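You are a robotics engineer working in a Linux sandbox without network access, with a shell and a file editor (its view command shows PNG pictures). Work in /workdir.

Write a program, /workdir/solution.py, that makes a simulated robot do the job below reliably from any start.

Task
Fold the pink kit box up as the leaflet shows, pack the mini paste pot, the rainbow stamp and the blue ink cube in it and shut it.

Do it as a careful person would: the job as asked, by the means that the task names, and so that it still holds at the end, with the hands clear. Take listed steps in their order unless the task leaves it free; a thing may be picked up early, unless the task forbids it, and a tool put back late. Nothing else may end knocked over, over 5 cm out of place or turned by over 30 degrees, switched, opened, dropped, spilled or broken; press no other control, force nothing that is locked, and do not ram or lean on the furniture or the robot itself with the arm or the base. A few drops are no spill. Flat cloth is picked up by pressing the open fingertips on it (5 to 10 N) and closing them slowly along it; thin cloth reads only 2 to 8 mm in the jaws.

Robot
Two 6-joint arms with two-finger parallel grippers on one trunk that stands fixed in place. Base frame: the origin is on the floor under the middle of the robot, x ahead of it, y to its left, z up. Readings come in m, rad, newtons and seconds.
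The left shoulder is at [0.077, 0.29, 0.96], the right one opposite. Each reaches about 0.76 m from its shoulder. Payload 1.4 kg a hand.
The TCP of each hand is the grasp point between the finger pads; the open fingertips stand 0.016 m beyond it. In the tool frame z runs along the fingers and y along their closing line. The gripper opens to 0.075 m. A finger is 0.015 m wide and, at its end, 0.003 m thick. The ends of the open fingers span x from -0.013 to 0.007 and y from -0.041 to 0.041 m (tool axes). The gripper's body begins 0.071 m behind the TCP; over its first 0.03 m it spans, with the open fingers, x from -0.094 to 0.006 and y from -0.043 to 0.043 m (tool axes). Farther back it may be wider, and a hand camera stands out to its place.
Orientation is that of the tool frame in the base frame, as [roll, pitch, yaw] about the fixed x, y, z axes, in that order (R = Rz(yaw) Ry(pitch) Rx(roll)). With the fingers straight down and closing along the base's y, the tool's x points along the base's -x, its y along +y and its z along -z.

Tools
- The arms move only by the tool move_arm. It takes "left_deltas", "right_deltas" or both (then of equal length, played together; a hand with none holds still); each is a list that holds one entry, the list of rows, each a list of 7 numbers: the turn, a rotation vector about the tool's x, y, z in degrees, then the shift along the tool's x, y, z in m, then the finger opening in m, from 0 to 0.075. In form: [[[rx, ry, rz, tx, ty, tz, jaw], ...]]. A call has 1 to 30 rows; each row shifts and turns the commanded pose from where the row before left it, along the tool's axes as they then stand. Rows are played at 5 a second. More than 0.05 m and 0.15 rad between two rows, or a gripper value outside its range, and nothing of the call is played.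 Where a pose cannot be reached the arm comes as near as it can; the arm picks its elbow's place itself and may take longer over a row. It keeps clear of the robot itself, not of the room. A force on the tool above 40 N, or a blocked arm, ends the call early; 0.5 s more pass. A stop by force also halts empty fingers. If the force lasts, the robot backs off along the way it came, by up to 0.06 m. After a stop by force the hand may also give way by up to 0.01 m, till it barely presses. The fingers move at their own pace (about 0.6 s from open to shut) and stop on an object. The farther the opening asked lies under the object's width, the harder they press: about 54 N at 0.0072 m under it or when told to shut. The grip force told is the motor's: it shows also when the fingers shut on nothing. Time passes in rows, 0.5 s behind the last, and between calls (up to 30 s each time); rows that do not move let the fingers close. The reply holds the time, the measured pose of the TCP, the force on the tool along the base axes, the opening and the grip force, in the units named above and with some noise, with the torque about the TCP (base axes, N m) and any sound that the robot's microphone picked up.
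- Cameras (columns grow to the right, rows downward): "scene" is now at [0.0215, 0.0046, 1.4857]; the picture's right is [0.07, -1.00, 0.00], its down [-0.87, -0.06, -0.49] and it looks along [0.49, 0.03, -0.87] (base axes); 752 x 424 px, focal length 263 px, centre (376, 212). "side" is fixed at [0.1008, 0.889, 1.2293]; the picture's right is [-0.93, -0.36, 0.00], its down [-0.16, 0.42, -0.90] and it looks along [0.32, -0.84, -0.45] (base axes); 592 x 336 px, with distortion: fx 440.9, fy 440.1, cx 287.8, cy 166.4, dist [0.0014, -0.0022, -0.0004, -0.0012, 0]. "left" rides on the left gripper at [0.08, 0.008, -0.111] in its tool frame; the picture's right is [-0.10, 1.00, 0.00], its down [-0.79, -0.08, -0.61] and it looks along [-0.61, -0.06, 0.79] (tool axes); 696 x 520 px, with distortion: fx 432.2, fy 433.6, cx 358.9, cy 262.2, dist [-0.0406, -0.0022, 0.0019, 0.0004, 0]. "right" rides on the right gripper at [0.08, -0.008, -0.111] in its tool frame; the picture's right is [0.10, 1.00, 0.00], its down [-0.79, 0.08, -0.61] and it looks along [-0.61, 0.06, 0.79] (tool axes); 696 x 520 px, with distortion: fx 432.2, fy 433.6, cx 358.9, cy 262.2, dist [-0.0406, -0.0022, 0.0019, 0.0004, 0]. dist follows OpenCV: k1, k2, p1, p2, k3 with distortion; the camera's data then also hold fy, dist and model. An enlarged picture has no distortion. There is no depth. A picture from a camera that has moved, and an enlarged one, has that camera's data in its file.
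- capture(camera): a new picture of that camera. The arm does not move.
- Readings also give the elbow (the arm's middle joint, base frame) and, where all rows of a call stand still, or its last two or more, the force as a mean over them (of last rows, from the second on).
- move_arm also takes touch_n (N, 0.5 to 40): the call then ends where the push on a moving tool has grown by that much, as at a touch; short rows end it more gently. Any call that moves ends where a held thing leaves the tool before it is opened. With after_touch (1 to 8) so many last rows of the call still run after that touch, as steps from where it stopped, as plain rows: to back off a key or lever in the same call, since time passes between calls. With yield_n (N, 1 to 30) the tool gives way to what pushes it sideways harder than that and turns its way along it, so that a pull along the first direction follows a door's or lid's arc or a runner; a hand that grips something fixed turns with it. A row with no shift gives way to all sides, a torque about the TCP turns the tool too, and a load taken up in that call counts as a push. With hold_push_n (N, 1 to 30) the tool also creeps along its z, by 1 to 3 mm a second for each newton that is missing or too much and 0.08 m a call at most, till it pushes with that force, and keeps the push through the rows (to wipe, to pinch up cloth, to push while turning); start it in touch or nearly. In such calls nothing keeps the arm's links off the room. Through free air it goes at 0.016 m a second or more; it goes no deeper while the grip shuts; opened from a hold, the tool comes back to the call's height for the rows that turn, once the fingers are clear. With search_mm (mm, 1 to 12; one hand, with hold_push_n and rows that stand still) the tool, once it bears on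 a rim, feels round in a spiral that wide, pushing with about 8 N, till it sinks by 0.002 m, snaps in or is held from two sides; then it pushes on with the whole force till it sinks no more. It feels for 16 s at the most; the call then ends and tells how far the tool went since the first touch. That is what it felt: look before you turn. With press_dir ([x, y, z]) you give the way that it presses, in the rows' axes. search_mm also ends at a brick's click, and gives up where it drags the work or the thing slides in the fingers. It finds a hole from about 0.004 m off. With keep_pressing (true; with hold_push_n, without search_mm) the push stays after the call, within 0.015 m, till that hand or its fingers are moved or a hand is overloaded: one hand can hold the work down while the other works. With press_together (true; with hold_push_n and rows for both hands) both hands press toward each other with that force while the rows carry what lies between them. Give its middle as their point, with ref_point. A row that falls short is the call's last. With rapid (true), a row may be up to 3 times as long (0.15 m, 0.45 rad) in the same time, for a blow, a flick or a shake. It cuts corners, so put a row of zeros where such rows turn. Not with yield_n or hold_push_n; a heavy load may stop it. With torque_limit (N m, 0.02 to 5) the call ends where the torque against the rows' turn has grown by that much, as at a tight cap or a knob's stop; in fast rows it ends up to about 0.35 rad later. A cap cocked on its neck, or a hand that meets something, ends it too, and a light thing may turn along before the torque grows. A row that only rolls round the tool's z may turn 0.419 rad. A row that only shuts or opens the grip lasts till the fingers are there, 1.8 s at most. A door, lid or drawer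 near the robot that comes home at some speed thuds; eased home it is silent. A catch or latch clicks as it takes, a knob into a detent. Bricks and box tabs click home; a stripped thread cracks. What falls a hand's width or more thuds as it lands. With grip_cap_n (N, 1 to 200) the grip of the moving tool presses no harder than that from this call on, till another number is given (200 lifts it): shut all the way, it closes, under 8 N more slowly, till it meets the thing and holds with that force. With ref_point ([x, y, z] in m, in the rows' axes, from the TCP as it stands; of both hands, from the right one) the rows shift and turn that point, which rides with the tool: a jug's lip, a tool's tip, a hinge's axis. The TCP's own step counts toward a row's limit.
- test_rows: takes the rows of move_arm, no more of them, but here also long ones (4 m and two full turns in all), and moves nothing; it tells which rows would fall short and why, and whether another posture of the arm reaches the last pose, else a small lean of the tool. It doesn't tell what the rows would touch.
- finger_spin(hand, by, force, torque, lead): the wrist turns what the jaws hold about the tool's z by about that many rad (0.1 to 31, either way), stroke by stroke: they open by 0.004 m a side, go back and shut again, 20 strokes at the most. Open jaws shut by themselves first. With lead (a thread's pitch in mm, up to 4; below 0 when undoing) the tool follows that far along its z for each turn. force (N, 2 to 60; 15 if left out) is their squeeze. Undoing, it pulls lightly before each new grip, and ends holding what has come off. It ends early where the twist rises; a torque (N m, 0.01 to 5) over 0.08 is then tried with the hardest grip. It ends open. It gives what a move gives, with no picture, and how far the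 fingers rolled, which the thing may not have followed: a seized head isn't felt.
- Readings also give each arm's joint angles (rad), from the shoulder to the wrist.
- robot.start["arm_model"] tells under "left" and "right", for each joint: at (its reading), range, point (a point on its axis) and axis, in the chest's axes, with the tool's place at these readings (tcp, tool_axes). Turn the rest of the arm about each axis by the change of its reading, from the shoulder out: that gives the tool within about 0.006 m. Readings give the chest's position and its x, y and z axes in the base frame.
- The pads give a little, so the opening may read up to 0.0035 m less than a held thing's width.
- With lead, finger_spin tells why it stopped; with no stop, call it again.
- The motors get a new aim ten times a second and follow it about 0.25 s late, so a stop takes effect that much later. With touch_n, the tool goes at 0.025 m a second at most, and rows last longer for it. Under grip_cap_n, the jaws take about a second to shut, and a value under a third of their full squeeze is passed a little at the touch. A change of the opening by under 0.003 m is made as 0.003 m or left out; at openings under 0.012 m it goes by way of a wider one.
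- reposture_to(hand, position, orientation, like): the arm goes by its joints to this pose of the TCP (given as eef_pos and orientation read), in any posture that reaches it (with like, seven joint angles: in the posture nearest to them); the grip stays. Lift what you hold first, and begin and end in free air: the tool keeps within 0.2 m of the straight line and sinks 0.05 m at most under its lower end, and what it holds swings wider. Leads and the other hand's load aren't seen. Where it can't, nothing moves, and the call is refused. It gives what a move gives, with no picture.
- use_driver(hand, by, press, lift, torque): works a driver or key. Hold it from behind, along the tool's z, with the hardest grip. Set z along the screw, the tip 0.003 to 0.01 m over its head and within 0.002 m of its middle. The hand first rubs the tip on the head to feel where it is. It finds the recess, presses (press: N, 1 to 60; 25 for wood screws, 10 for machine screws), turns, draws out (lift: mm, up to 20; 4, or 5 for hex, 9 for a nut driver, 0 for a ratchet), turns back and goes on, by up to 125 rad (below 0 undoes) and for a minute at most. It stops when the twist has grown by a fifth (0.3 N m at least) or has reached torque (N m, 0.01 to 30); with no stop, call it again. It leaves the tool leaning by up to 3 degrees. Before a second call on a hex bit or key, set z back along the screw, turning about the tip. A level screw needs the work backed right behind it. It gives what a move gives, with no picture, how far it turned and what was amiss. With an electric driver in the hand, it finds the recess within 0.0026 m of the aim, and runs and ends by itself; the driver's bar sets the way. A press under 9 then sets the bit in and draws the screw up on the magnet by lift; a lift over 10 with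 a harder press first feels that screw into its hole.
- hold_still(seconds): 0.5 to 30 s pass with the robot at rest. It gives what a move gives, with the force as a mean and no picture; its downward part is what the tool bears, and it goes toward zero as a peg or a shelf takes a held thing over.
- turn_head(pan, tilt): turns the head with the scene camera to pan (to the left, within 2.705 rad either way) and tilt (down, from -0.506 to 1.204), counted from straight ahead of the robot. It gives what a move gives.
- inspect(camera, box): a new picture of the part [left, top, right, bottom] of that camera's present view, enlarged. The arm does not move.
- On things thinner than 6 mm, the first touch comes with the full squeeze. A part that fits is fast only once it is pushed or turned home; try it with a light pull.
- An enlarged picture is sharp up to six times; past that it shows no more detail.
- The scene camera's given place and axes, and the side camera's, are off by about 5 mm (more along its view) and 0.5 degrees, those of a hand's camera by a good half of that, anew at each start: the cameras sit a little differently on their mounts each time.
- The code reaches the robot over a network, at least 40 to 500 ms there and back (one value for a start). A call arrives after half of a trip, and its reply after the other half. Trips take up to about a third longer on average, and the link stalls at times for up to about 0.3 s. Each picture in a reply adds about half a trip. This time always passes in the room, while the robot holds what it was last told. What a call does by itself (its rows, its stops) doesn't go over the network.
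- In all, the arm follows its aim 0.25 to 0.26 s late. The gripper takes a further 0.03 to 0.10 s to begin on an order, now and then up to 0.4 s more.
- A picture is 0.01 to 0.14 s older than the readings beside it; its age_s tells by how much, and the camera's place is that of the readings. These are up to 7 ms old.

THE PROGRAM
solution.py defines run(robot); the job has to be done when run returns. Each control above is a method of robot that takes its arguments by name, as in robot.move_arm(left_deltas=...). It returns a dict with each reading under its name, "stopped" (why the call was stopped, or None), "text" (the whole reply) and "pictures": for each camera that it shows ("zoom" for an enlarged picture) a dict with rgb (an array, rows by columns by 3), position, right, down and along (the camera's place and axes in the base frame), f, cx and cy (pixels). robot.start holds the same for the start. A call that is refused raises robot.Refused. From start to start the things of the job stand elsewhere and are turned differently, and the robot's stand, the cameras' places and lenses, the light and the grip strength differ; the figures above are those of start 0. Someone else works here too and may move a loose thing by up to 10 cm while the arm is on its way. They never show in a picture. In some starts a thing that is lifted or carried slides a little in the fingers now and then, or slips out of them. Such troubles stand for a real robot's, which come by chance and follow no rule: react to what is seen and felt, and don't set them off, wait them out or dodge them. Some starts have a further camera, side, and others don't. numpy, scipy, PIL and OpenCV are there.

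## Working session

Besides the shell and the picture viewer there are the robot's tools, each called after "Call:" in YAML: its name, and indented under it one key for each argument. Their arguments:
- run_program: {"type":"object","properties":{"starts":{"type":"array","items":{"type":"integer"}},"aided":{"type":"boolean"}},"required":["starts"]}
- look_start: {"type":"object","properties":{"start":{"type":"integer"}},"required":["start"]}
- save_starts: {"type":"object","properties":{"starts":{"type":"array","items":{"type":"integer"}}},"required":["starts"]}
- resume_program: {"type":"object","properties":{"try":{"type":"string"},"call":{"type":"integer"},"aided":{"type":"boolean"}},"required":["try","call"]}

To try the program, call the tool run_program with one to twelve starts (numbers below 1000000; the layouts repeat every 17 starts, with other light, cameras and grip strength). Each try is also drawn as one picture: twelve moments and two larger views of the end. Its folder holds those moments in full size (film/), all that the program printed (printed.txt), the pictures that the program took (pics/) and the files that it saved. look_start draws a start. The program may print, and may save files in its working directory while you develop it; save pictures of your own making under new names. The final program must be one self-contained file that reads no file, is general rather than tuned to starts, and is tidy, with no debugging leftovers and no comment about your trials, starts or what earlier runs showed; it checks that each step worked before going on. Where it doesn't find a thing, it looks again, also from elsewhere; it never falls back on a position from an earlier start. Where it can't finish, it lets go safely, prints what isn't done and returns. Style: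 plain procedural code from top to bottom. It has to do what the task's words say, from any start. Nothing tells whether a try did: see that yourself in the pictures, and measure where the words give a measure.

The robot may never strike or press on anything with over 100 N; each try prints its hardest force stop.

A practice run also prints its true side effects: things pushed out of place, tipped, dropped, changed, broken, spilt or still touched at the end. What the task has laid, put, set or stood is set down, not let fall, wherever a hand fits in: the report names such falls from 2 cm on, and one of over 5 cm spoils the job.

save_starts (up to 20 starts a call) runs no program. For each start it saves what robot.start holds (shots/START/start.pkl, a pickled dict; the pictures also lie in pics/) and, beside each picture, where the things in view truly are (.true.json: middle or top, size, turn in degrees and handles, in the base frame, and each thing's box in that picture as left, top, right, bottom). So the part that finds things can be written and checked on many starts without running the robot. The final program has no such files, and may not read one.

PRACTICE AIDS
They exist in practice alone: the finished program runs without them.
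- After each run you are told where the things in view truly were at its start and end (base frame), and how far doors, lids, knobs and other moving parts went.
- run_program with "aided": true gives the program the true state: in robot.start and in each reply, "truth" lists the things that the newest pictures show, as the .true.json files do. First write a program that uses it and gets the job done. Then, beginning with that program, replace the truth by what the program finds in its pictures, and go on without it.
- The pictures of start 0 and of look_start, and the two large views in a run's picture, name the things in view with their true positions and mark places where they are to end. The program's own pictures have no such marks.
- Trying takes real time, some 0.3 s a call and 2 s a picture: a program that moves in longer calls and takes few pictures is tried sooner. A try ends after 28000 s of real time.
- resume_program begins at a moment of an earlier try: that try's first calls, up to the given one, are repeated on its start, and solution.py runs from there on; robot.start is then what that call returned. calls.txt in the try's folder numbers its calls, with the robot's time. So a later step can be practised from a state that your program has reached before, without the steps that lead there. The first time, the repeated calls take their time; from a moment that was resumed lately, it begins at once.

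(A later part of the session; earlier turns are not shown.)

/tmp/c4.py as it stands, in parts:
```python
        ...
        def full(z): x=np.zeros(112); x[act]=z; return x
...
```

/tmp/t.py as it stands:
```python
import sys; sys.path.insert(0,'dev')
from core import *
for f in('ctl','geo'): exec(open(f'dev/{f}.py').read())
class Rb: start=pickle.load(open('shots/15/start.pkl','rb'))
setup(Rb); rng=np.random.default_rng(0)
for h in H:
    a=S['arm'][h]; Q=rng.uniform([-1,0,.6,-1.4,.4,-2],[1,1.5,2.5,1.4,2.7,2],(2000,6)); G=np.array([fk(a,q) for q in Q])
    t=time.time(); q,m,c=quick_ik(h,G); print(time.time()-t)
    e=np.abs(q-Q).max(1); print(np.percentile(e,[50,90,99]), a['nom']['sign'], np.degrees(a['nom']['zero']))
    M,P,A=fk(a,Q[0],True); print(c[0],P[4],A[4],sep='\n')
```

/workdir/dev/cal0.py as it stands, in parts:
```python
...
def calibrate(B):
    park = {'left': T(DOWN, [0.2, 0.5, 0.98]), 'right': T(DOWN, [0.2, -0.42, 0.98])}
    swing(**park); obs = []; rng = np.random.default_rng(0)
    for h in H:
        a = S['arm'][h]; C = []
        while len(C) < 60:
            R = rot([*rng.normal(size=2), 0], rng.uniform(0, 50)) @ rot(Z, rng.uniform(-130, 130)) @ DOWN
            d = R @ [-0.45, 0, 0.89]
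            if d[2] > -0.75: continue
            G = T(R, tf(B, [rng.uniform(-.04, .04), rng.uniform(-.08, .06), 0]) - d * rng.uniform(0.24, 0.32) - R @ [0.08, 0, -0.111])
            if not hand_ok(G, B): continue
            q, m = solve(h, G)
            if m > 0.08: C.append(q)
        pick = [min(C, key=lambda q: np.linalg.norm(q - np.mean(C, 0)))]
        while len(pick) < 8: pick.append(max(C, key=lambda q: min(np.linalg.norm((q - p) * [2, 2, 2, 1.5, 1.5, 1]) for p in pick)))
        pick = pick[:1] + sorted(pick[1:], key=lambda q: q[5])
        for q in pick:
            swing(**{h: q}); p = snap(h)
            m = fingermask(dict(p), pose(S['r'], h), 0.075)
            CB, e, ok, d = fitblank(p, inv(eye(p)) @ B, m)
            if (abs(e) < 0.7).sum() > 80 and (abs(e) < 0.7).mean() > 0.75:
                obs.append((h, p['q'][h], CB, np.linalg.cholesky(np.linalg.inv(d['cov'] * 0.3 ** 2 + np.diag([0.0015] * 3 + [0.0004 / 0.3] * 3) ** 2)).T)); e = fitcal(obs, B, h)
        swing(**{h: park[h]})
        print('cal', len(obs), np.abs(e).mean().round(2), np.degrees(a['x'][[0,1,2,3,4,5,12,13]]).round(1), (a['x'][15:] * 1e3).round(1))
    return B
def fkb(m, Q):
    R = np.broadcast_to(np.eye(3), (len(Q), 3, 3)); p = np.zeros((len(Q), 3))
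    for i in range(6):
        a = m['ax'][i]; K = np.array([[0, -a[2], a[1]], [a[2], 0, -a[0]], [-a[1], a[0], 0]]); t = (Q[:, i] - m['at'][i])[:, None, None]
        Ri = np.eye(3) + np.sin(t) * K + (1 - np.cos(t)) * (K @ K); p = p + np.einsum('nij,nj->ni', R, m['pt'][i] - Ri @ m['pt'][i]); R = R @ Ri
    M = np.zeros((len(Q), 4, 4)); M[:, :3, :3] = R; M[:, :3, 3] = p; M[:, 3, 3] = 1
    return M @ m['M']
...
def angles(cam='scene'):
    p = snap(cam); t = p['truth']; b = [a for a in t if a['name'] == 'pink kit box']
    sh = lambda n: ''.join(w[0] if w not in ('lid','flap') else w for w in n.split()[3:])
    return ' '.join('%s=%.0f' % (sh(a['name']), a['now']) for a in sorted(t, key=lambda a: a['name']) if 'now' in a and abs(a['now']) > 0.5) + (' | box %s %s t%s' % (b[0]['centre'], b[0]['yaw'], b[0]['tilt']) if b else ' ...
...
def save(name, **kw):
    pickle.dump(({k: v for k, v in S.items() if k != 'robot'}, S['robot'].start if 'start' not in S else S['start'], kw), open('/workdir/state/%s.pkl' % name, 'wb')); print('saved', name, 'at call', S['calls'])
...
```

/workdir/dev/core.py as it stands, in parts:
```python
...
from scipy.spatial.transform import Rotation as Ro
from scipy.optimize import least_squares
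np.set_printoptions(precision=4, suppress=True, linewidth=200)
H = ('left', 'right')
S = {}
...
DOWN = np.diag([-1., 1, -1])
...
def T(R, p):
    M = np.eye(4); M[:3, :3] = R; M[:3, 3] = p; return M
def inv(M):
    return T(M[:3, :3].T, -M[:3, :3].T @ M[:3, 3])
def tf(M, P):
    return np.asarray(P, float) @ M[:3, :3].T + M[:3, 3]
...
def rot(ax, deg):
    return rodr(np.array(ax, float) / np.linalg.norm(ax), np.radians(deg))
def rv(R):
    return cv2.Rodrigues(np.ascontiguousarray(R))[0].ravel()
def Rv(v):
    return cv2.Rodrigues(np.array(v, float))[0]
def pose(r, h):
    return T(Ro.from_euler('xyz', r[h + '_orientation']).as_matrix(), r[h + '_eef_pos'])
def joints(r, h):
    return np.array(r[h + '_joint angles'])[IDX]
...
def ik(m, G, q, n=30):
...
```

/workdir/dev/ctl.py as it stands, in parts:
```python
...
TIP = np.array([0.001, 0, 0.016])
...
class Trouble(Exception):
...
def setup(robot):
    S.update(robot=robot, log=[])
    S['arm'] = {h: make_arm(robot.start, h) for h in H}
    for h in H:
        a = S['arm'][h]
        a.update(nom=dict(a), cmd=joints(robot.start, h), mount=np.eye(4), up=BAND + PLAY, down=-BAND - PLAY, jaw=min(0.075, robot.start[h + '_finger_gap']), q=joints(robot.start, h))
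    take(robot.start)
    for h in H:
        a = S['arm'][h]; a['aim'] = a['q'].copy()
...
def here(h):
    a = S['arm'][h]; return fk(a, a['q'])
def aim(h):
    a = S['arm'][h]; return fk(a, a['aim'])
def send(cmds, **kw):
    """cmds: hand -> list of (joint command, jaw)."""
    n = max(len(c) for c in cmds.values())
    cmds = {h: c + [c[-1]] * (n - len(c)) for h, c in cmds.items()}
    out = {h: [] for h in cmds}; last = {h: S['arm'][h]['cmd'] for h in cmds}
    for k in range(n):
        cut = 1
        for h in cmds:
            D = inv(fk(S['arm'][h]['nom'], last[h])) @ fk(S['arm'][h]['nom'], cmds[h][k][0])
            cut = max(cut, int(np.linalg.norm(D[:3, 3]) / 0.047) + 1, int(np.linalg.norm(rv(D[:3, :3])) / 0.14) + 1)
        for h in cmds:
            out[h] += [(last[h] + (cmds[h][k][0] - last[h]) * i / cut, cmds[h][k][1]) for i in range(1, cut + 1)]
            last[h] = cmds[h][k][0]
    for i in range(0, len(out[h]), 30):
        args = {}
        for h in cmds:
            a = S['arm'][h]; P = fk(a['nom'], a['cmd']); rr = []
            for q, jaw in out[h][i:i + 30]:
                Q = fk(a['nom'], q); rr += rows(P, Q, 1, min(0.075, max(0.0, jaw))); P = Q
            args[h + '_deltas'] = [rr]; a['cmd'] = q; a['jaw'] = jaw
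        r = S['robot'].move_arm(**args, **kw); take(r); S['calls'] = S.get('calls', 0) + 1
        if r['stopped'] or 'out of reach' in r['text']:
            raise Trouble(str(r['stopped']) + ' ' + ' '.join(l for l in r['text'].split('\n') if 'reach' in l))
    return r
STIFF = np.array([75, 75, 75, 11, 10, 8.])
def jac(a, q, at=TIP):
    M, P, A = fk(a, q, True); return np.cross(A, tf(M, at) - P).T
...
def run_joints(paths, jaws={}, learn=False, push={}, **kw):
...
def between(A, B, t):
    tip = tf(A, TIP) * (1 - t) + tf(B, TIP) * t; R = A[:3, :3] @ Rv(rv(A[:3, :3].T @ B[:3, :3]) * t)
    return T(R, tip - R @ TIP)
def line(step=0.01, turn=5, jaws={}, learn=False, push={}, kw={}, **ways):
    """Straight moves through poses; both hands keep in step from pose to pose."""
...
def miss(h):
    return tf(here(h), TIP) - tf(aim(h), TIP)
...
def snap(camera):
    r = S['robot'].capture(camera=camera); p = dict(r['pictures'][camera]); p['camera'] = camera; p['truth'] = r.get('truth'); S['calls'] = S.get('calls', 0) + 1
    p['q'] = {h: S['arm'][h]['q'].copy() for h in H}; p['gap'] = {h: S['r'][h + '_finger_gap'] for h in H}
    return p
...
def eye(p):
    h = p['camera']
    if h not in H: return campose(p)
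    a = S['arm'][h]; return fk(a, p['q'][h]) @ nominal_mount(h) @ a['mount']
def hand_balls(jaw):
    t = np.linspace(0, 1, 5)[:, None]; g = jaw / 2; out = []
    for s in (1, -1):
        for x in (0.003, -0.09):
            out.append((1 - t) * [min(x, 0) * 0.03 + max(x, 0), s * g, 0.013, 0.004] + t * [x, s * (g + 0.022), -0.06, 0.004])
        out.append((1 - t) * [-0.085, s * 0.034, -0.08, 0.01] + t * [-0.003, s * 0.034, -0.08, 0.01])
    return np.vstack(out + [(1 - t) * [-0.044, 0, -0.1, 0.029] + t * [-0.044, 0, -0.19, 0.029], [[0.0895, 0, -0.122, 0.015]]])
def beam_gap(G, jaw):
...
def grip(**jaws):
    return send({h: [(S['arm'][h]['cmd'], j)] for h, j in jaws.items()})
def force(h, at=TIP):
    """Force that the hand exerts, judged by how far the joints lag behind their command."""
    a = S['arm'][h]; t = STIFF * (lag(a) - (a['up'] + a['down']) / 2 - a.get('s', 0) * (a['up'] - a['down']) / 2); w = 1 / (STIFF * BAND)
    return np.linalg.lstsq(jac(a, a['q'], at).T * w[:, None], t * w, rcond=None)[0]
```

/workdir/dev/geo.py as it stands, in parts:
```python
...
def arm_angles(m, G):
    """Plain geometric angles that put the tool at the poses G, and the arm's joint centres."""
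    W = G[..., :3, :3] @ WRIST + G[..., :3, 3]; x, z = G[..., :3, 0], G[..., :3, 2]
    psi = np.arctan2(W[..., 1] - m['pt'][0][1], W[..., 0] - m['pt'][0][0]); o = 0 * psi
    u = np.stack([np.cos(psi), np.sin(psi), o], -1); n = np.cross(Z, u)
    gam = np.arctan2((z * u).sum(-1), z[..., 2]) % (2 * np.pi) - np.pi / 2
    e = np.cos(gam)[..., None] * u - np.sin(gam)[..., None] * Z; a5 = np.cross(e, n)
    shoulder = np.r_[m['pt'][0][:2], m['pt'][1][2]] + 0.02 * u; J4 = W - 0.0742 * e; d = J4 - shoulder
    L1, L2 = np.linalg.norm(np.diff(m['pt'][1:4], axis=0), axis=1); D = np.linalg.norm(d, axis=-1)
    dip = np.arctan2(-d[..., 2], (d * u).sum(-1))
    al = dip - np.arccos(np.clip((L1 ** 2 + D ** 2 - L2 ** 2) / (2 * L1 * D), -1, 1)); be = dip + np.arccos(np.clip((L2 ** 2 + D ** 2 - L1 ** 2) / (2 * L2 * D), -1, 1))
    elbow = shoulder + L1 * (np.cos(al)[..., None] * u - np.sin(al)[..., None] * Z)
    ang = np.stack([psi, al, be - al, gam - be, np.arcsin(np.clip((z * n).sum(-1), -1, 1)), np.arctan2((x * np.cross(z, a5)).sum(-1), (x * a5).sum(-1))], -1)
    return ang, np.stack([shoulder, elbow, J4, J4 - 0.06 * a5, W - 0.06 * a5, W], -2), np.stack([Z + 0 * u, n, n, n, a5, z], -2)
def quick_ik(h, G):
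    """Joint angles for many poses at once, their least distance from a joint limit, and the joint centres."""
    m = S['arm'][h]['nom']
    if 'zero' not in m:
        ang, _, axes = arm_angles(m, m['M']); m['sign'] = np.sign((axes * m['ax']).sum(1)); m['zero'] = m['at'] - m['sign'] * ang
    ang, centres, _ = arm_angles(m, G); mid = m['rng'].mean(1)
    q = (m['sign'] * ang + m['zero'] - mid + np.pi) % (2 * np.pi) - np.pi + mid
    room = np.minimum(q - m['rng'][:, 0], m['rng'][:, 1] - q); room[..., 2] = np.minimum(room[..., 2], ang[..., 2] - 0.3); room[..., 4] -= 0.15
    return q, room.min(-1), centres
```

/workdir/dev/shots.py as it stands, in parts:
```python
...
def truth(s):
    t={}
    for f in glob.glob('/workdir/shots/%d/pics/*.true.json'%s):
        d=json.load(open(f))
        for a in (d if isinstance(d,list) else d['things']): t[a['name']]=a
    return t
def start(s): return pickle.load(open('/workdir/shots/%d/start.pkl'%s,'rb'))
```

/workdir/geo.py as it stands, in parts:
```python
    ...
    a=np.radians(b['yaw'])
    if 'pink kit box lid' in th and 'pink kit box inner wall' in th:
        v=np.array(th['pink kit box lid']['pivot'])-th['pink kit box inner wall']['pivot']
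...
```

View /tmp/a.png

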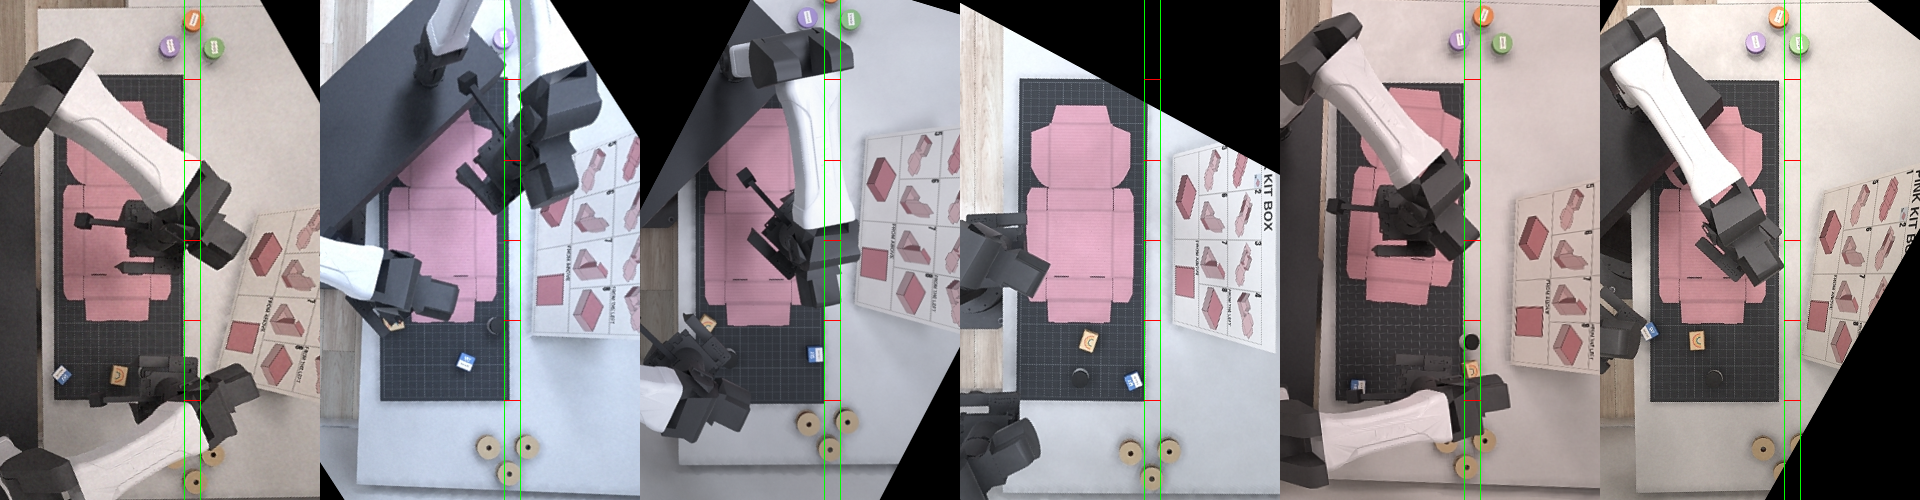

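```bash
cd /workdir && sed -i 's/J4 - 0.06 \* a5, W - 0.06 \* a5, W\]/J4 + 0.05 * a5, W + 0.05 * a5, W]/' dev/geo.py && cat >> dev/geo.py <<'E'
# ---- the box: panels in the flat blank's frame (x across, y toward the lid) ------
CARD = 0.0015
def both(half):
    return half + [(-x, y) for x, y in half[::-1]]
PANELS = {'floor': (None, (0, 0), (0, 1), both([(.081, -.0845), (.081, .0845)])),
          'front wall': ('floor', (0, -.0845), (0, -1), both([(.082, -.1366), (.082, -.0845)])),
          'wall top': ('front wall', (0, -.1366), (0, -1), both([(.079, -.1413), (.079, -.1366)])),
          'inner wall': ('wall top', (0, -.1413), (0, -1), both([(.076, -.1918), (.0788, -.1413)])),
          'back wall': ('floor', (0, .0845), (0, 1), both([(.082, .0845), (.082, .1369)])),
          'lid': ('back wall', (0, .1369), (0, 1), both([(.0775, .1369), (.0775, .299)])),
          'flap': ('lid', (0, .299), (0, 1), both([(.073, .299), (.0615, .3422)]))}
for s, w in ((-1, 'left '), (1, 'right ')):
    for name, parent, at, out, shape in (
            ('side', 'floor', (.081, 0), (s, 0), [(.081, -.0826), (.1332, -.0826), (.1332, .0826), (.081, .0826)]),
            ('front ear', w + 'side', (.1075, -.0822), (0, -1), [(.0832, -.1418), (.1215, -.1418), (.1318, -.1218), (.1318, -.0822), (.0832, -.0822)]),
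            ('back ear', w + 'side', (.1075, .0822), (0, 1), [(.0832, .0822), (.1318, .0822), (.1318, .119), (.1215, .139), (.0832, .139)]),
            ('lid wing', 'lid', (.0775, .218), (s, 0), [(.0775, .141), (.087, .1432), (.0955, .149), (.1045, .161), (.1222, .19), (.1222, .2758), (.0775, .2932)])):
        PANELS[w + name] = (parent, (s * at[0], at[1]), out, [(s * x, y) for x, y in shape][::s])
def turns(axis, deg):
    """Rotation matrices about one axis for an array of angles."""
    K = np.cross(np.eye(3), np.array(axis, float) / np.linalg.norm(axis)); t = np.radians(deg)[..., None, None]
    return np.eye(3) + np.sin(t) * K + (1 - np.cos(t)) * (K @ K)
def poses(R, p, at=(0, 0, 0)):
    """Poses with the rotations R whose own point `at` lies on p."""
    p = p - (R @ np.array(at, float)[..., None])[..., 0]; G = np.zeros(p.shape[:-1] + (4, 4))
    G[..., :3, :3] = R; G[..., :3, 3] = p; G[..., 3, 3] = 1
    return G
def fold(name, deg):
    """The turn of a panel about its crease, in its parent's flat frame."""
    at = np.r_[PANELS[name][1], CARD / 2]
    return poses(turns(np.cross(np.r_[PANELS[name][2], 0], Z), deg), at, at)
def frames(B, ang):
    F = {'floor': B}
    for name, panel in list(PANELS.items())[1:]:
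        F[name] = F[panel[0]] @ fold(name, ang[name])
    return F
def samples(shape):
    c = np.array(shape); pts = [a + (b - a) * t for a, b in zip(c, np.roll(c, 1, 0)) for t in np.arange(0, 1, 0.009 / np.linalg.norm(b - a))]
    pts += [(x, y) for x in np.arange(c[:, 0].min() + 0.01, c[:, 0].max(), 0.013) for y in np.arange(c[:, 1].min() + 0.01, c[:, 1].max(), 0.013)
            if cv2.pointPolygonTest(np.float32(c), (x, y), True) > 0.004]
    return np.c_[pts, np.full(len(pts), CARD / 2)]
DOTS = {name: samples(panel[3]) for name, panel in PANELS.items()}
def cloud(skip=(), B=None, ang={}):
    """Points on the box (with some angles changed, some panels left out) and on the loose things."""
    F = frames(S['B'] if B is None else B, {**S['ang'], **ang}); ring = turns(Z, np.arange(0, 360, 30)) @ X
    return np.vstack([tf(F[n], DOTS[n]) for n in PANELS if n not in skip] +
                     [t['top'] + ring * r - Z * d for n, t in S['things'].items() if n not in skip for r, d in ((0.01, 0), (0.026, 0), (0.026, 0.013))])
# ---- clearance ---------------------------------------------------------------------
def hand_distance(P, jaw):
    """Distance (never too great) from points in the tool's frame to the gripper."""
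    x, y, z = P[..., 0], np.abs(P[..., 1]), P[..., 2]; v = y - jaw / 2
    back = np.minimum(-0.729 * (x + 0.004) + 0.684 * (z - 0.016), -0.353 * (x + 0.05) + 0.936 * (z + 0.033))
    wide = np.linalg.norm(np.maximum(0, [x - 0.006, np.maximum(z - 0.016, -0.071 - z), np.maximum(-v, 0.94 * (v - np.interp(z, [-0.057, -0.013, 0.016], [0.022, 0.006, 0.003])))]), axis=0)
    finger = np.maximum(wide, np.maximum(back, -0.095 - x))
    plate = np.linalg.norm(np.maximum(0, [np.abs(x + 0.044) - 0.05, y - 0.045, np.abs(z + 0.079) - 0.009]), axis=0)
    motor = np.linalg.norm([x + 0.044, y, np.maximum(0, np.abs(z + 0.145) - 0.04)], axis=0) - 0.031
    camera = np.linalg.norm([np.maximum(0, np.abs(x - 0.03) - 0.06), y, z + 0.122], axis=0) - np.interp(x, [0.05, 0.08], [0.016, 0.024])
    return np.minimum(np.minimum(finger, plate), np.minimum(motor, camera))
def hand_gap(G, jaw, P):
    return hand_distance((P - G[..., None, :3, 3]) @ G[..., :3, :3], jaw).min(-1)
def arm_balls(G, centres, jaw):
    """Balls (x, y, z, radius) that cover a hand, then its arm."""
    b = hand_balls(jaw); out = [np.concatenate([b[:, :3] @ np.swapaxes(G[..., :3, :3], -1, -2) + G[..., None, :3, 3], np.broadcast_to(b[:, 3:], G.shape[:-2] + (len(b), 1))], -1)]
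    for i, n, r in ((0, 3, 0.055), (1, 6, 0.042), (2, 1, 0.04), (3, 2, 0.038), (4, 1, 0.036)):
        c = centres[..., i, None, :] + (centres[..., i + 1, None, :] - centres[..., i, None, :]) * (np.arange(1, n + 1) / n)[:, None]
        out.append(np.concatenate([c, np.full(c.shape[:-1] + (1,), r)], -1))
    return np.concatenate(out, -2)
def swept(h, G, jaw):
    return arm_balls(G, quick_ik(h, G)[2], jaw).reshape(-1, 4)
def other(h):
    return 'left' if h == 'right' else 'right'
def room_gap(b):
    """Clearance of balls from the robot's beam, the table, the leaflet behind the board and the wall beyond it."""
    r = b[..., 3]; u, v, z = np.moveaxis(tf(inv(S['board']), b[..., :3]), -1, 0)
    beam = np.linalg.norm(np.maximum(0, [b[..., 0] - 0.15, b[..., 2] - 0.85, 0.798 - b[..., 2]]), axis=0) - r - 0.015
    leaflet = np.maximum(np.maximum(0.2 + 0.35 * z - u, z - 0.27), np.maximum(v - 0.32, -0.38 - v)) - r
    tins = np.maximum(np.maximum(0.42 - np.abs(v), z - 0.04), 0.02 - u) - r
    table = np.where(np.isin(np.arange(r.shape[-1]), TIPS), 1, z - r + 0.004)
    return np.minimum.reduce([beam, leaflet, tins, table, v + 0.53 - r]).min(-1)
def ball_gap(a, b):
    return (cdist(a[:, :3], b[:, :3]) - a[:, 3:] - b[:, 3]).min()
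def gaps(h, G, balls, jaw, near, rival):
    """Least clearance of a motion from the points `near` (one set, or one for each pose) and from the other arm."""
    sets = near if isinstance(near, list) else [near] * len(G); gap = 1
    for g, b, P in zip(G, balls, sets):
        close = P[np.linalg.norm(P - tf(g, [-0.02, 0, -0.08]), axis=1) < 0.17]
        gap = min(gap, hand_gap(g, jaw, close) if len(close) else 1, (cdist(b[-10:, :3], P[::3]) - b[-10:, 3:]).min())
    return gap, ball_gap(balls.reshape(-1, 4), rival) if len(rival) else 1
def best(h, G, jaw, cost=0, near=None, need=0.004, rival=None, tries=150):
    """Index and score of the best of the motions G (candidates by poses); the score is infinite if none will do."""
    q, room, centres = quick_ik(h, G); room = room.min(1); score = cost + 6 * np.maximum(0, 0.35 - room)
    ok = np.flatnonzero((room > 0.07) & (np.abs(np.diff(q, axis=1)).max((1, 2), initial=0) < 2) & np.isfinite(score))
    ok = ok[np.argsort(score[ok])[:1500]]; balls = arm_balls(G[ok], centres[ok], jaw); fixed = room_gap(balls).min(1)
    score = score[ok] + 40 * np.maximum(0, 0.015 - fixed) + np.where(fixed < 0.003, np.inf, 0)
    near = cloud() if near is None else near; found = (0, np.inf)
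    if rival is None: rival = swept(other(h), aim(other(h)), S['arm'][other(h)]['jaw'])
    for n, i in enumerate(np.argsort(score)):
        if score[i] >= found[1] or (n > tries and found[1] < np.inf): break
        gap, apart = gaps(h, G[ok[i]], balls[i], jaw, near, rival)
        total = score[i] + 100 * max(0, need + 0.008 - gap) + 30 * max(0, 0.04 - apart)
        if gap >= need and apart > 0.012 and total < found[1]: found = (ok[i], total)
    return found
def choose(what, h, G, *args, **kw):
    i, score = best(h, G, *args, **kw)
    if score == np.inf: raise Trouble('the %s hand finds no way to %s' % (h, what))
    note(what, h, '%.2f' % score)
    return i
def grid(*axes):
    return [a.ravel() for a in np.meshgrid(*[np.array(a, float) for a in axes])]
def stances(most, step=12):
    """Rotations of a tool that leans up to `most` degrees from straight down, any way round; and their lean."""
    a, b, roll = grid(np.arange(-5, 6) * step, np.arange(-5, 6) * step, np.arange(0, 360, 30)); lean = np.hypot(a, b); k = lean <= most
    return Ro.from_rotvec(np.c_[a, b, 0 * a][k], degrees=True).as_matrix() @ turns(Z, roll[k]) @ DOWN, lean[k]
def backed(G, d):
    """The poses drawn back along their fingers."""
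    return G @ T(np.eye(3), [0, 0, -d])
def moved(G, d):
    return poses(G[..., :3, :3], G[..., :3, 3] + d)
E
python3 - <<'E'
import re
s=open('/workdir/dev/ctl.py').read()
s=s.replace("""        if r['stopped'] or 'out of reach' in r['text']:
            raise Trouble(str(r['stopped']) + ' ' + ' '.join(l for l in r['text'].split('\\n') if 'reach' in l))""","""        if r['stopped'] or 'out of reach' in r['text']:
            for h in cmds:
                a = S['arm'][h]; a['cmd'] = ik(a['nom'], pose(r, h), joints(r, h))[0]; a['aim'] = a['q']; a['push'] = np.zeros(3)
            raise Trouble(str(r['stopped']) + ' ' + ' '.join(l for l in r['text'].split('\\n') if 'reach' in l or 'meet' in l))""")
s=s.replace("[[0.0895, 0, -0.122, 0.015]]])","[[[0.0895, 0, -0.122, 0.018], [0.05, 0, -0.122, 0.012], [0.015, 0, -0.122, 0.014]]][0:1][0:1]) if 0 else np.vstack(out + [(1 - t) * [-0.044, 0, -0.1, 0.029] + t * [-0.044, 0, -0.19, 0.029], [[0.0895, 0, -0.122, 0.018], [0.05, 0, -0.122, 0.012], [0.015, 0, -0.122, 0.014]]])\nTIPS = [0, 5, 15, 20]")
s=re.sub(r"    return np.vstack\(out \+ .* if 0 else ","    return ",s)
open('/workdir/dev/ctl.py','w').write(s)
s=open('/workdir/dev/core.py').read()
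s=s.replace("from scipy.optimize import least_squares","from scipy.optimize import least_squares\nfrom scipy.spatial.distance import cdist")
open('/workdir/dev/core.py','w').write(s)
E
grep -n -A9 "def hand_balls" dev/ctl.py; grep -h -i "reach\|meet\|measured one" runs/*/calls.txt runs/*/printed.txt 2>/dev/null | cut -c1-330 | sort | uniq | head -8; head -3 runs/027_start15/calls.txt | cut -c1-200
```

```text
161:def hand_balls(jaw):
162-    t = np.linspace(0, 1, 5)[:, None]; g = jaw / 2; out = []
163-    for s in (1, -1):
164-        for x in (0.003, -0.09):
165-            out.append((1 - t) * [min(x, 0) * 0.03 + max(x, 0), s * g, 0.013, 0.004] + t * [x, s * (g + 0.022), -0.06, 0.004])
166-        out.append((1 - t) * [-0.085, s * 0.034, -0.08, 0.01] + t * [-0.003, s * 0.034, -0.08, 0.01])
167-    return np.vstack(out + [(1 - t) * [-0.044, 0, -0.1, 0.029] + t * [-0.044, 0, -0.19, 0.029], [[0.0895, 0, -0.122, 0.018], [0.05, 0, -0.122, 0.012], [0.015, 0, -0.122, 0.014]]])
168-TIPS = [0, 5, 15, 20]
169-def beam_gap(G, jaw):
170-    b = hand_balls(jaw); P = tf(G, b[:, :3])
    if e > 1e-3 or margin(a, q[h] - a['off']) < 0: raise Trouble('%s hand cannot reach %s' % (h, np.degrees(q[h]).round()))
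    raise Trouble(str(r['stopped']) + ' ' + ' '.join(l for l in r['text'].split('\n') if 'reach' in l))
<run_path>.Trouble: None left hand out of reach, approached as far as the arm can: row 1 (row 1: the arm would meet the robot's body; short by 0.004 m and 0.0 rad)
<run_path>.Trouble: None left hand out of reach, approached as far as the arm can: row 15 (row 15: the arm would meet the robot's body; short by 0.01 m and 0.052 rad)
<run_path>.Trouble: None left hand out of reach, approached as far as the arm can: row 16 (row 16: the arm would meet the robot's body; short by 0.015 m and 0.087 rad)
<run_path>.Trouble: left hand cannot reach [16. 82. 17. 81. 90. 16.]
<run_path>.Trouble: stopped in row 16 (right hand): the arm was blocked (forearm on something outside); the commanded pose is now the measured one 
dict_keys(['stopped', 'text', 'time_s', 'left_eef_pos', 'left_orientation', 'left_force', 'left_moment', 'left_finger_gap', 'left_finger_force', 'left_joint angles', 'left_elbow', 'right_eef_pos', 'right_orientation', 'right_force', 'right_moment', 'right_finger_gap', 'right_finger_force', 'right_joint angles', 'right_elbow', 'r
1 3.9 s move_arm
2 8.2 s move_arm
3 8.5 s capture
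```

```bash
cd /workdir && cat > dev/act.py <<'E'
# ---- moves -----------------------------------------------------------------------------
def posture(h, G):
    a = S['arm'][h]; return ik(a, G, quick_ik(h, G)[0] - a.get('x', np.zeros(6))[:6])[0]
def joint_path(qs):
    out = []
    for a, b in zip(qs[:-1], qs[1:]):
        n = int(np.abs(b - a).max() / 0.08) + 1; out += [a + (b - a) * i / n for i in range(1, n + 1)] + [b]
    return np.array(out[:-1])
def travel(h, G, jaw=None, skip=()):
    """Swing through free air to the pose G, by way of higher poses where something stands between."""
    a = S['arm'][h]; A = aim(h); jaw = a['jaw'] if jaw is None else jaw; wide = max(jaw, a['jaw']); near = cloud(skip); rival = swept(other(h), aim(other(h)), S['arm'][other(h)]['jaw'])
    def above(M):
        C = np.array([moved(poses(R, M[:3, 3]), [0, 0, dz] + back * (REST[h][:3, 3] - M[:3, 3])) for dz in (0.05, 0.11, 0.18) for back in (0, 0.3)
                      for R in (M[:3, :3], M[:3, :3] @ Rv(rv(M[:3, :3].T @ DOWN) / 2))] + [REST[h]])
        q, room, _ = quick_ik(h, C)
        return [[]] + [[v] for v in q[room > 0.07]]
    ways = [np.array([a['aim']] + u + v + [posture(h, G)]) for u in above(A) for v in above(G)]
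    length = [np.abs(np.diff(w, axis=0) * [2, 2, 2, 1, 1, 0.5]).max(1).sum() + 0.1 * len(w) for w in ways]; found = (None, np.inf)
    for i in np.argsort(length):
        if length[i] >= found[1]: break
        Q = joint_path(ways[i]); P = fkb(a, Q); balls = arm_balls(P, quick_ik(h, P)[2], wide)
        fixed = min(room_gap(balls).min(), balls[:, TIPS, 2].min() - S['board'][2, 3] - 0.004)
        if fixed < 0.002: continue
        gap, apart = gaps(h, P, balls, wide, near, rival)
        score = length[i] + 200 * max(0, 0.02 - min(gap, apart / 2)) + 50 * max(0, 0.012 - fixed)
        if gap > 0.003 and apart > 0.01 and score < found[1]: found = (Q, score)
    if found[0] is None: raise Trouble('the %s hand finds no free way' % h)
    if jaw < a['jaw'] - 0.003: grip(**{h: jaw})
    run_joints({h: list(found[0])}, {h: jaw}, True)
def leave(h, skip=()):
    """Draw a hand away from the box along the freest straight line."""
    A = aim(h); jaw = S['arm'][h]['jaw']; near = cloud(skip)
    a, b, d = grid([-0.8, -0.4, 0, 0.4, 0.8], [-0.8, -0.4, 0, 0.4, 0.8], [0.05, 0.08]); way = np.c_[a, b, -np.ones(len(a))] @ A[:3, :3].T
    way = np.vstack([way, way + Z]); way *= np.r_[d, d][:, None] / np.linalg.norm(way, axis=1)[:, None]
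    G = moved(A, way[:, None] * np.array([0.15, 0.3, 0.5, 0.75, 1])[:, None]); gap = hand_gap(G, jaw, near[np.linalg.norm(near - A[:3, 3], axis=1) < 0.25])
    cost = (np.maximum(0, [0.004, 0.006, 0.01, 0.015, 0.025] - gap) * [600, 400, 200, 100, 100]).sum(1) + np.where(way[:, 2] < 0, np.inf, 0) + 0.3 * np.tile(np.hypot(a, b), 2)
    line(**{h: G[choose('draw back', h, G, jaw, cost, need=-0.01, near=near), -1]})
def rest(h):
    if np.abs(aim(h) - REST[h]).max() > 0.01: travel(h, REST[h])
REST = {'left': T(DOWN, [0.25, 0.46, 1.0]), 'right': T(DOWN, [0.25, -0.36, 1.0])}
def on_board(P):
    """How far the points lie inside the board's rim."""
    return (BOARD - np.abs(tf(inv(S['board']), P)[..., :2])).min(-1)
BOARD = np.array([0.16, 0.4])
def pin(h, rival, force=18):
    """Hold the box's floor down with shut fingers, clear of the other arm's coming motion."""
    B = S['B']; R, lean = stances(37); x, y, k = grid(np.arange(-2, 3) * 0.025, np.arange(-2, 3) * 0.025, range(len(R))); k = k.astype(int)
    P = tf(B, np.c_[x, y, 0 * x + CARD]); G = poses(R[k], P + 0.003 * Z, BALL); G = np.stack([moved(G, 0.075 * Z), G], 1)
    apart = cdist(G[:, 1, :3, :3] @ [-0.03, 0, -0.11] + G[:, 1, :3, 3], rival[::3, :3]).min(1) if len(rival) else 1
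    cost = lean[k] / 40 + 6 * np.hypot(x, y) + 25 * np.maximum(0, 0.17 - apart) + np.where(on_board(P) < 0.015, np.inf, 0)
    both_ = np.vstack([rival, swept(other(h), aim(other(h)), S['arm'][other(h)]['jaw'])])
    G = G[choose('hold the floor down', h, G, 0, cost, cloud(['floor']), rival=both_)]
    travel(h, G[0], 0); line(**{h: moved(G[1], 0.008 * Z)}, step=0.02); line(**{h: G[1]}, step=0.004)
    line(**{h: [G[1]] * 3}, push={h: -force * Z})
def unpin(h):
    line(**{h: [aim(h)] * 3}); line(**{h: moved(aim(h), 0.075 * Z)}, step=0.02)
BALL = np.array([0.001, 0, 0.0125])
def pinches(name, along, depth, slant, deg=None, B=None):
    """Poses that hold a panel by its faces: `along` its crease, `depth` from it, fingers at a slant to it; both ways round."""
    parent, at, out, _ = PANELS[name]; out = np.r_[out, 0]; crease = np.cross(out, Z)
    along, depth, slant, flip = grid(along, depth, slant, [0, 180])
    R = turns(Z, slant) @ np.array([np.cross(Z, -out), Z, -out]).T @ turns(Z, flip)
    G = poses(R, np.r_[at, CARD / 2] + along[:, None] * crease + depth[:, None] * out)
    F = frames(S['B'] if B is None else B, S['ang'])[parent]
    return F @ fold(name, np.atleast_1d(S['ang'][name] if deg is None else deg)) @ G[:, None], along, depth, slant
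def carry(h, B, **kw):
    """Move the hand so that the box that it holds comes to the pose B."""
    line(**{h: B @ inv(S['B']) @ aim(h)}, **kw); S['B'] = B
E
cat > dev/job1.py <<'E'
# ---- the sides --------------------------------------------------------------------------
def overhang(y):
    return -BOARD[0] - tf(inv(S['board']) @ S['B'], np.stack([0 * y - 0.1332, y, 0 * y], -1))[..., 0]
def slide_blank(way):
    """Draw the blank toward the robot by its far edge."""
    B = S['B']; y, lean, out = grid(np.arange(-0.08, 0.095, 0.015), np.arange(0, 50, 6), [0.005, 0.008, 0.012]); jaw = 0.05
    R = B[:3, :3] @ turns(Y, -lean) @ DOWN; at = [0.004, 0, 0.016]; P = lambda x, z, dy=0: tf(B, np.c_[x + 0 * y, y + dy, z + 0 * y])
    G = np.stack([poses(R, P(0.1332 + out, 0.035), at), poses(R, P(0.1332 + out, 0), at), poses(R, P(0.1352 - way, 0), at)], 1)
    rim = np.minimum(on_board(P(0.1332 + out, 0, -jaw / 2)), on_board(P(0.1332 + out, 0, jaw / 2)))
    cost = lean / 30 + 15 * np.abs(y - 0.04) + 150 * (0.012 - out) + np.where(rim < 0.002, np.inf, 0)
    plans = {h: best(h, G, jaw, cost, cloud(PANELS), rival=[]) for h in H}; h = min(H, key=lambda h: plans[h][1])
    if plans[h][1] == np.inf: raise Trouble('no hand reaches the far edge of the blank')
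    i = plans[h][0]; G = G[i]; note('slide', h, way, y[i], lean[i], out[i]); rest(other(h)); travel(h, G[0], jaw)
    line(**{h: moved(G[1], 0.005 * Z)}); settle(h); line(**{h: [G[1]] * 3}, push={h: -4 * Z}); push = B[:3, :3] @ [-3, 0, -4]; goal = G[2]
    for _ in range(3):
        line(**{h: goal}, step=0.004, push={h: push}); short = (tf(here(h), at) - tf(G[2], at)) @ B[:3, 0]
        if short < 0.004: break
        goal = moved(goal, -min(short, 0.012) * B[:3, 0])
    line(**{h: [moved(here(h), 0.004 * Z)] * 2}); line(**{h: moved(aim(h), 0.04 * Z)}, step=0.02)
    S['B'] = moved(B, -way * B[:3, 0])
LIFT_JAW = 0.04
def lift_plans():
    """Motions in which the inner face of the outer finger raises the near side by its overhanging edge."""
    B = S['B']; y, lean, slant, flip = grid(np.arange(-0.06, 0.061, 0.02), [11, 16, 21], np.arange(-36, 37, 12), [0, 180])
    R = B[:3, :3] @ turns(Y, -lean) @ turns(X, slant) @ turns(Z, 90 + flip) @ DOWN
    at = np.c_[0 * y + 0.001, -np.sign(R[:, :, 1] @ B[:3, 0]) * LIFT_JAW / 2, 0 * y + 0.0095]
    t = np.radians((90 - lean)[:, None] * np.linspace(0, 1, 13)); x = -0.081 - 0.0525 * np.c_[np.full((len(y), 2), 1.15), np.cos(t)]
    z = np.c_[0 * y + 0.04, 0 * y, 0.0525 * np.sin(t)] + 0.0005
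    G = poses(R[:, None], tf(B, np.stack([x, y[:, None] + 0 * x, z], -1)), at[:, None])
    cost = (21 - lean) / 15 + np.abs(slant) / 30 + 10 * np.abs(y) + np.where(overhang(y) < 0.009, np.inf, 60 * np.maximum(0, 0.015 - overhang(y)))
    return G, cost, lean, y
def raise_near_side():
    for _ in range(6):
        G, cost, lean, y = lift_plans(); i, score = best('right', G[:, [0, 1, 8, 14]], LIFT_JAW, cost, cloud(PANELS), rival=[])
        if score < np.inf: break
        way = 0.016 - overhang(np.array(-0.04))
        if way < 0.004: raise Trouble('the near side of the blank is out of reach')
        slide_blank(way); rest('left'); look()
    else: raise Trouble("the blank does not slide over the board's edge")
    B = S['B']; G = G[i]; lean = lean[i]; note('lift', score, lean, y[i], overhang(y[i])); h = 'right'
    travel(h, G[0], LIFT_JAW); pin('left', swept(h, G[[1, 8, 14]], LIFT_JAW))
    line(right=moved(G[1], 0.008 * Z)); settle(h); line(right=G[1], step=0.003)
    t = np.radians(np.linspace(0, 90 - lean, 13)); squeeze = np.minimum(7.5, 4.5 * np.tan(np.maximum(0, np.radians(70 - lean) - t))); bend = np.minimum(3.5, 12 * t)
    F = np.c_[squeeze * np.cos(t) + bend * np.sin(t), 0 * t, bend * np.cos(t) - squeeze * np.sin(t)] @ B[:3, :3].T
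    line(right=G[2], step=0.002, push={h: F[0] / 3}); line(right=[G[2]] * 3, push={h: F[0]}); rep(h, 0)
    for k in (1, 4, 7, 10):
        line(right=list(G[k + 2:k + 5]), step=0.02, push={h: F[k:k + 3]}); rep(h, k)
    S['ang']['left side'] = 90 - lean
    deep = backed(G[-1], -0.017); line(right=deep, step=0.004, push={h: F[-1]}); rep(h, 'deep')
    line(right=moved(deep, -np.sign(G[0, :3, 1] @ B[:3, 0]) * G[0, :3, 1] * (LIFT_JAW / 2 - 0.001)), step=0.0041, jaws={h: np.linspace(LIFT_JAW, 0, 6)[1:]}, push={h: F[-1]})
    grip(right=0); rep(h, 'shut'); unpin('left'); rest('left')
def bend(h, name, deg, down=4):
    """Turn a panel, held by its faces, about its crease."""
    F = frames(S['B'], S['ang'])[PANELS[name][0]]; held = inv(F @ fold(name, S['ang'][name])) @ aim(h)
    n = int(abs(deg - S['ang'][name]) / 4) + 1
    line(**{h: list(F @ fold(name, np.linspace(S['ang'][name], deg, n + 1)[1:]) @ held)}, step=0.02, push={h: -down * Z}); S['ang'][name] = deg
E
cat > dev/dbg.py <<'E'
def note(*a):
    if S.get('verbose', 1): print(*[round(float(x), 3) if isinstance(x, (float, np.floating)) else x for x in a])
def from_truth(t):
    t = {a['name'].replace('pink kit box ', ''): a for a in t}
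    for n in PANELS:
        if n in t and 'now' in t[n]: S['ang'][n] = t[n]['now']
    if 'pink kit box' in t:
        b = t['pink kit box']; B0 = T(rot(Z, b['yaw']), [*b['centre'][:2], b['centre'][2] - 0.001]); flat = b['tilt'] == 0 and b['centre'][2] < 0.7395
        if flat: B0[2, 3] = 0.738
        ns = [n for n in PANELS if n in t and 'pivot' in t[n]]; mk = lambda x: B0 @ T(Rv(x[:3] * [1 - flat, 1 - flat, 1]), x[3:] * [1, 1, 1 - flat])
        def res(x):
            F = frames(mk(x), S['ang']); out = list(tf(mk(x), [0, 0, CARD / 2]) - b['centre'])
            for n in ns:
                d = tf(inv(F[PANELS[n][0]]), t[n]['pivot']) - np.r_[PANELS[n][1], CARD / 2]; c = np.cross(np.r_[PANELS[n][2], 0], Z)
                out += list(d - c * (d @ c) * ('ear' in n or 'wing' in n))
            return np.r_[out, x * 1e-3]
        S['B'] = mk(least_squares(res, np.zeros(6)).x)
    if 'black project board' in t:
        b = t['black project board']; S['board'] = T(rot(Z, b['yaw'] + 90), [*b['centre'][:2], 0.738])
    for n in ('mini paste pot', 'rainbow stamp', 'blue ink cube'):
        if n in t: S['things'][n] = dict(top=np.array([*t[n]['centre'][:2], t[n]['foot_top_z'][1]]), yaw=t[n]['yaw'])
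def look():
    if not S.get('fake'): from_truth(snap('scene')['truth'])
def rep(h, tag='', at=TIP):
    if not S.get('fake'): print(tag, (tf(inv(S['B']) @ here(h), at) * 1e3).round(0), (miss(h) * 1e3).round(0), force(h).round(0), S['r'][h + '_finger_gap'], angles())
def begin(s):
    import sys; sys.path.insert(0, '/workdir/dev'); import shots
    S.update(ang={n: 0.0 for n in PANELS}, things={}); from_truth(shots.truth(s).values())
class Fake:
    def __init__(self, s):
        import shots; self.start = shots.start(s)
def fake(s):
    global send, settle
    def send(cmds, **kw):
        for h, c in cmds.items():
            a = S['arm'][h]; a['cmd'], a['jaw'] = c[-1]; a['q'] = a['aim']; S['r'][h + '_finger_gap'] = a['jaw']
        S['rows'] = S.get('rows', 0) + len(c)
    def settle(*a, **k): pass
    S.clear(); setup(Fake(s)); begin(s); S['fake'] = 1
E
cat > mk.sh <<'E'
#!/bin/bash
# usage: mk.sh [outfile] < body
o=${1:-solution.py}
(cat dev/core.py; tail -n +2 dev/vis0.py; cat dev/ctl.py dev/cal0.py dev/geo.py dev/act.py dev/job?.py dev/dbg.py; cat) > $o; python3 -m py_compile $o
E
./mk.sh /tmp/t.py <<'E'
import sys; sys.path.insert(0,'/workdir/dev')
for s in range(17):
    fake(s); t=time.time(); print('--',s)
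    try:
        rest('left'); rest('right'); raise_near_side(); bend('right','left side',108)
    except Trouble as e: print('TROUBLE',e)
    print('%.1f s'%(time.time()-t))
E
python3 /tmp/t.py 2>&1 | tr '\n' ';' | sed 's/--/\n/g'
```

```text
 0;lift 1.322 21.0 -0.06 0.027;hold the floor down left 0.34;0.2 s;
 1;TROUBLE the right hand finds no free way;0.0 s;
 2;slide left 0.038 0.04 12.0 0.012;lift 0.834 21.0 -0.06 0.016;hold the floor down left 0.34;0.2 s;
 3;slide left 0.037 0.04 12.0 0.012;lift 1.377 21.0 -0.06 0.016;hold the floor down left 0.34;0.2 s;
 4;slide left 0.037 0.04 12.0 0.012;lift 0.155 21.0 0.0 0.016;hold the floor down left 0.72;0.2 s;
 5;TROUBLE the right hand finds no free way;0.0 s;
 6;TROUBLE the right hand finds no free way;0.0 s;
 7;TROUBLE the right hand finds no free way;0.0 s;
 8;slide left 0.017 0.04 6.0 0.012;TROUBLE the near side of the blank is out of reach;0.1 s;
 9;slide left 0.047 0.04 24.0 0.012;TROUBLE the near side of the blank is out of reach;0.1 s;
 10;slide left 0.028 0.04 12.0 0.012;lift 1.357 21.0 -0.06 0.017;hold the floor down left 0.34;0.2 s;
 11;slide left 0.038 0.04 36.0 0.012;lift 0.108 21.0 0.0 0.016;hold the floor down left 1.58;0.2 s;
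 12;lift 0.108 21.0 0.0 0.031;hold the floor down left 2.43;TROUBLE right hand cannot reach [ 57.  71.  38.  74.  85. -35.];0.2 s;
 13;slide left 0.037 0.04 12.0 0.012;lift 0.931 21.0 -0.02 0.016;hold the floor down left 0.44;0.2 s;
 14;slide left 0.038 0.04 12.0 0.012;lift 1.649 16.0 -0.06 0.016;hold the floor down left 0.36;0.3 s;
 15;TROUBLE the right hand finds no free way;0.0 s;
 16;slide left 0.037 0.04 12.0 0.012;lift 1.037 21.0 -0.02 0.016;hold the floor down left 0.44;0.2 s;
```

```bash
cd /workdir && python3 - <<'E'
s=open('dev/geo.py').read()
s=s.replace("""    ang, centres, _ = arm_angles(m, G); mid = m['rng'].mean(1)
    q = (m['sign'] * ang + m['zero'] - mid""","""    ang, centres, _ = arm_angles(m, inv(S['arm'][h]['base']) @ G); mid = m['rng'].mean(1)
    q = (m['sign'] * ang + m['zero'] - S['arm'][h]['x'][:6] - mid""")
s=s.replace('''def room_gap(b):
    """Clearance of balls from the robot's beam, the table, the leaflet behind the board and the wall beyond it."""
    r = b[..., 3]; u, v, z = np.moveaxis(tf(inv(S['board']), b[..., :3]), -1, 0)
    beam = np.linalg.norm(np.maximum(0, [b[..., 0] - 0.15, b[..., 2] - 0.85, 0.798 - b[..., 2]]), axis=0) - r - 0.015
''','''def room_gap(h, q, G, b):
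    """Clearance of an arm's balls from the robot's beam (truly, and as the robot reckons), the table and what stands round the board."""
    r = b[..., 3]; u, v, z = np.moveaxis(tf(inv(S['board']), b[..., :3]), -1, 0)
    off = ((fkb(S['arm'][h]['nom'], q.reshape(-1, 6)).reshape(G.shape) - G) @ [0, 0, -0.07, 1])[..., None, :]
    beam = np.minimum(*[np.linalg.norm(np.maximum(0, [c[..., 0] - 0.15, c[..., 2] - 0.85, 0.798 - c[..., 2]]), axis=0) - r - m for c, m in ((b, 0.004), (b + off, 0.015))])
''')
s=s.replace("v + 0.53 - r","v + 0.6 - r").replace("room_gap(balls).min(1)","room_gap(h, q[ok], G[ok], balls).min(1)")
open('dev/geo.py','w').write(s)
s=open('dev/ctl.py').read()
s=s.replace("a.update(nom=dict(a), ","a.update(nom=dict(a), base=np.eye(4), x=np.zeros(18), ")
open('dev/ctl.py','w').write(s)
s=open('dev/cal0.py').read()
s=s.replace("x=x)\n","x=x, base=G)\n").replace("[0.2, -0.42, 0.98]","[0.22, -0.36, 0.98]")
open('dev/cal0.py','w').write(s)
s=open('dev/act.py').read()
s=s.replace("quick_ik(h, G)[0] - a.get('x', np.zeros(6))[:6])","quick_ik(h, G)[0])").replace("room_gap(balls)","room_gap(h, Q, P, balls)").replace("[0.25, -0.36, 1.0]","[0.25, -0.33, 1.0]")
s=s[:s.index('def pinches')]+'''def pinches(name, along, depth, slant):
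    """Grips on a panel's faces, in the flat frame: `along` its crease, `depth` from it, fingers at a slant; both ways round."""
    _, at, out, _ = PANELS[name]; out = np.r_[out, 0]; along, depth, slant, flip = grid(along, depth, slant, [0, 180])
    R = turns(Z, slant) @ np.array([np.cross(Z, -out), Z, -out]).T @ turns(Z, flip)
    return poses(R, np.r_[at, CARD / 2] + along[:, None] * np.cross(out, Z) + depth[:, None] * out), along, depth, slant
def state(B=None, **ang):
    return (S['B'] if B is None else B), {**S['ang'], **{n.replace('_', ' '): v for n, v in ang.items()}}
def panel_path(name, states):
    return np.array([frames(B, ang)[name] for B, ang in states])
def hold_plan(h, name, states, grips, cost, rival=None, skip=()):
    """The best of the grips for taking a panel as it now is and bringing it through the states."""
    states = [state()] + states; G = panel_path(name, states) @ grips[:, None]; G = np.concatenate([backed(G[:, :1], 0.05), G], 1)
    return best(h, G, 0.012, cost, [cloud([name, *skip], B, ang) for B, ang in states[:1] + states], 0.002, rival)
def hold(h, name, states, grips, cost, skip=()):
    """Have a panel in a grip that can bring it through the states; a grip that will not do is changed."""
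    if h in S['held']:
        if S['held'][h][0] == name and hold_plan(h, name, states, S['held'][h][1][None], np.zeros(1), skip=skip)[1] < np.inf: return
        let_go(h); look()
    i, score = hold_plan(h, name, states, grips, cost, skip=skip)
    if score == np.inf: raise Trouble('the %s hand finds no grip on the %s' % (h, name))
    note('hold', h, name, score); G = panel_path(name, [state()])[0] @ grips[i]
    travel(h, backed(G, 0.055), 0.024); line(**{h: backed(G, 0.035)}); settle(h, tol=0.0015); line(**{h: G}, step=0.007); settle(h, tol=0.0015)
    grip(**{h: 0}); S['held'][h] = (name, grips[i])
def follow(states, push={}, step=0.012, turn=4):
    """Bring the box through the states with the hands that hold it."""
    ways = {h: [] for h in S['held']}
    for B, ang in states:
        n = int(max(abs(ang[k] - S['ang'][k]) for k in ang) / 8 + np.degrees(np.linalg.norm(rv(B[:3, :3].T @ S['B'][:3, :3]))) / 8) + 1; pivot = np.array([0, 0, 0.0])
        mid = [(T(S['B'][:3, :3] @ Rv(rv(S['B'][:3, :3].T @ B[:3, :3]) * t), S['B'][:3, 3] * (1 - t) + B[:3, 3] * t), {k: S['ang'][k] * (1 - t) + ang[k] * t for k in ang}) for t in np.arange(1, n + 1) / n]
        for h, (name, held) in S['held'].items(): ways[h] += list(panel_path(name, mid) @ held)
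        S['B'], S['ang'] = B, dict(ang)
    line(step=step, turn=turn, push=push, **ways)
def let_go(h):
    name = S['held'].pop(h)[0]; line(**{h: [aim(h)] * 2}); grip(**{h: 0.024}); leave(h)
'''
s=s.replace("; pivot = np.array([0, 0, 0.0])","")
open('dev/act.py','w').write(s)
s=open('dev/job1.py').read()
s=s[:s.index('def bend')]
s=s.replace("""    grip(right=0); rep(h, 'shut'); unpin('left'); rest('left')""","""    grip(right=0); took(h, 'left side'); rep(h, 'shut'); unpin('left'); rest('left')""")
s+='''def took(h, name):
    S['held'][h] = (name, inv(panel_path(name, [state()])[0]) @ aim(h))
def wall_grips(name):
    G, along, depth, slant = pinches(name, np.arange(-0.045, 0.046, 0.015), [0.036], np.arange(-30, 31, 10))
    return G, np.abs(slant) / 40 + 8 * np.abs(G[:, 1, 3] - 0.02)
'''
open('dev/job1.py','w').write(s)
s=open('dev/dbg.py').read()
s=s.replace("things={})","things={}, held={})")
open('dev/dbg.py','w').write(s)
E
./mk.sh <<'E'
def run(robot):
    setup(robot); s = 5; begin(s); S['calls'] = 0
    calibrate(S['B']); save('a5cal'); look()
    raise_near_side(); save('a5up')
    for d in (90, 108, 90):
        follow([state(left_side=d)], {'right': -4 * Z}); rep('right', d)
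    let_go('right'); print(angles()); snap('side') if 'side' in robot.start['pictures'] else 0
E
```

```text
(no output)
```

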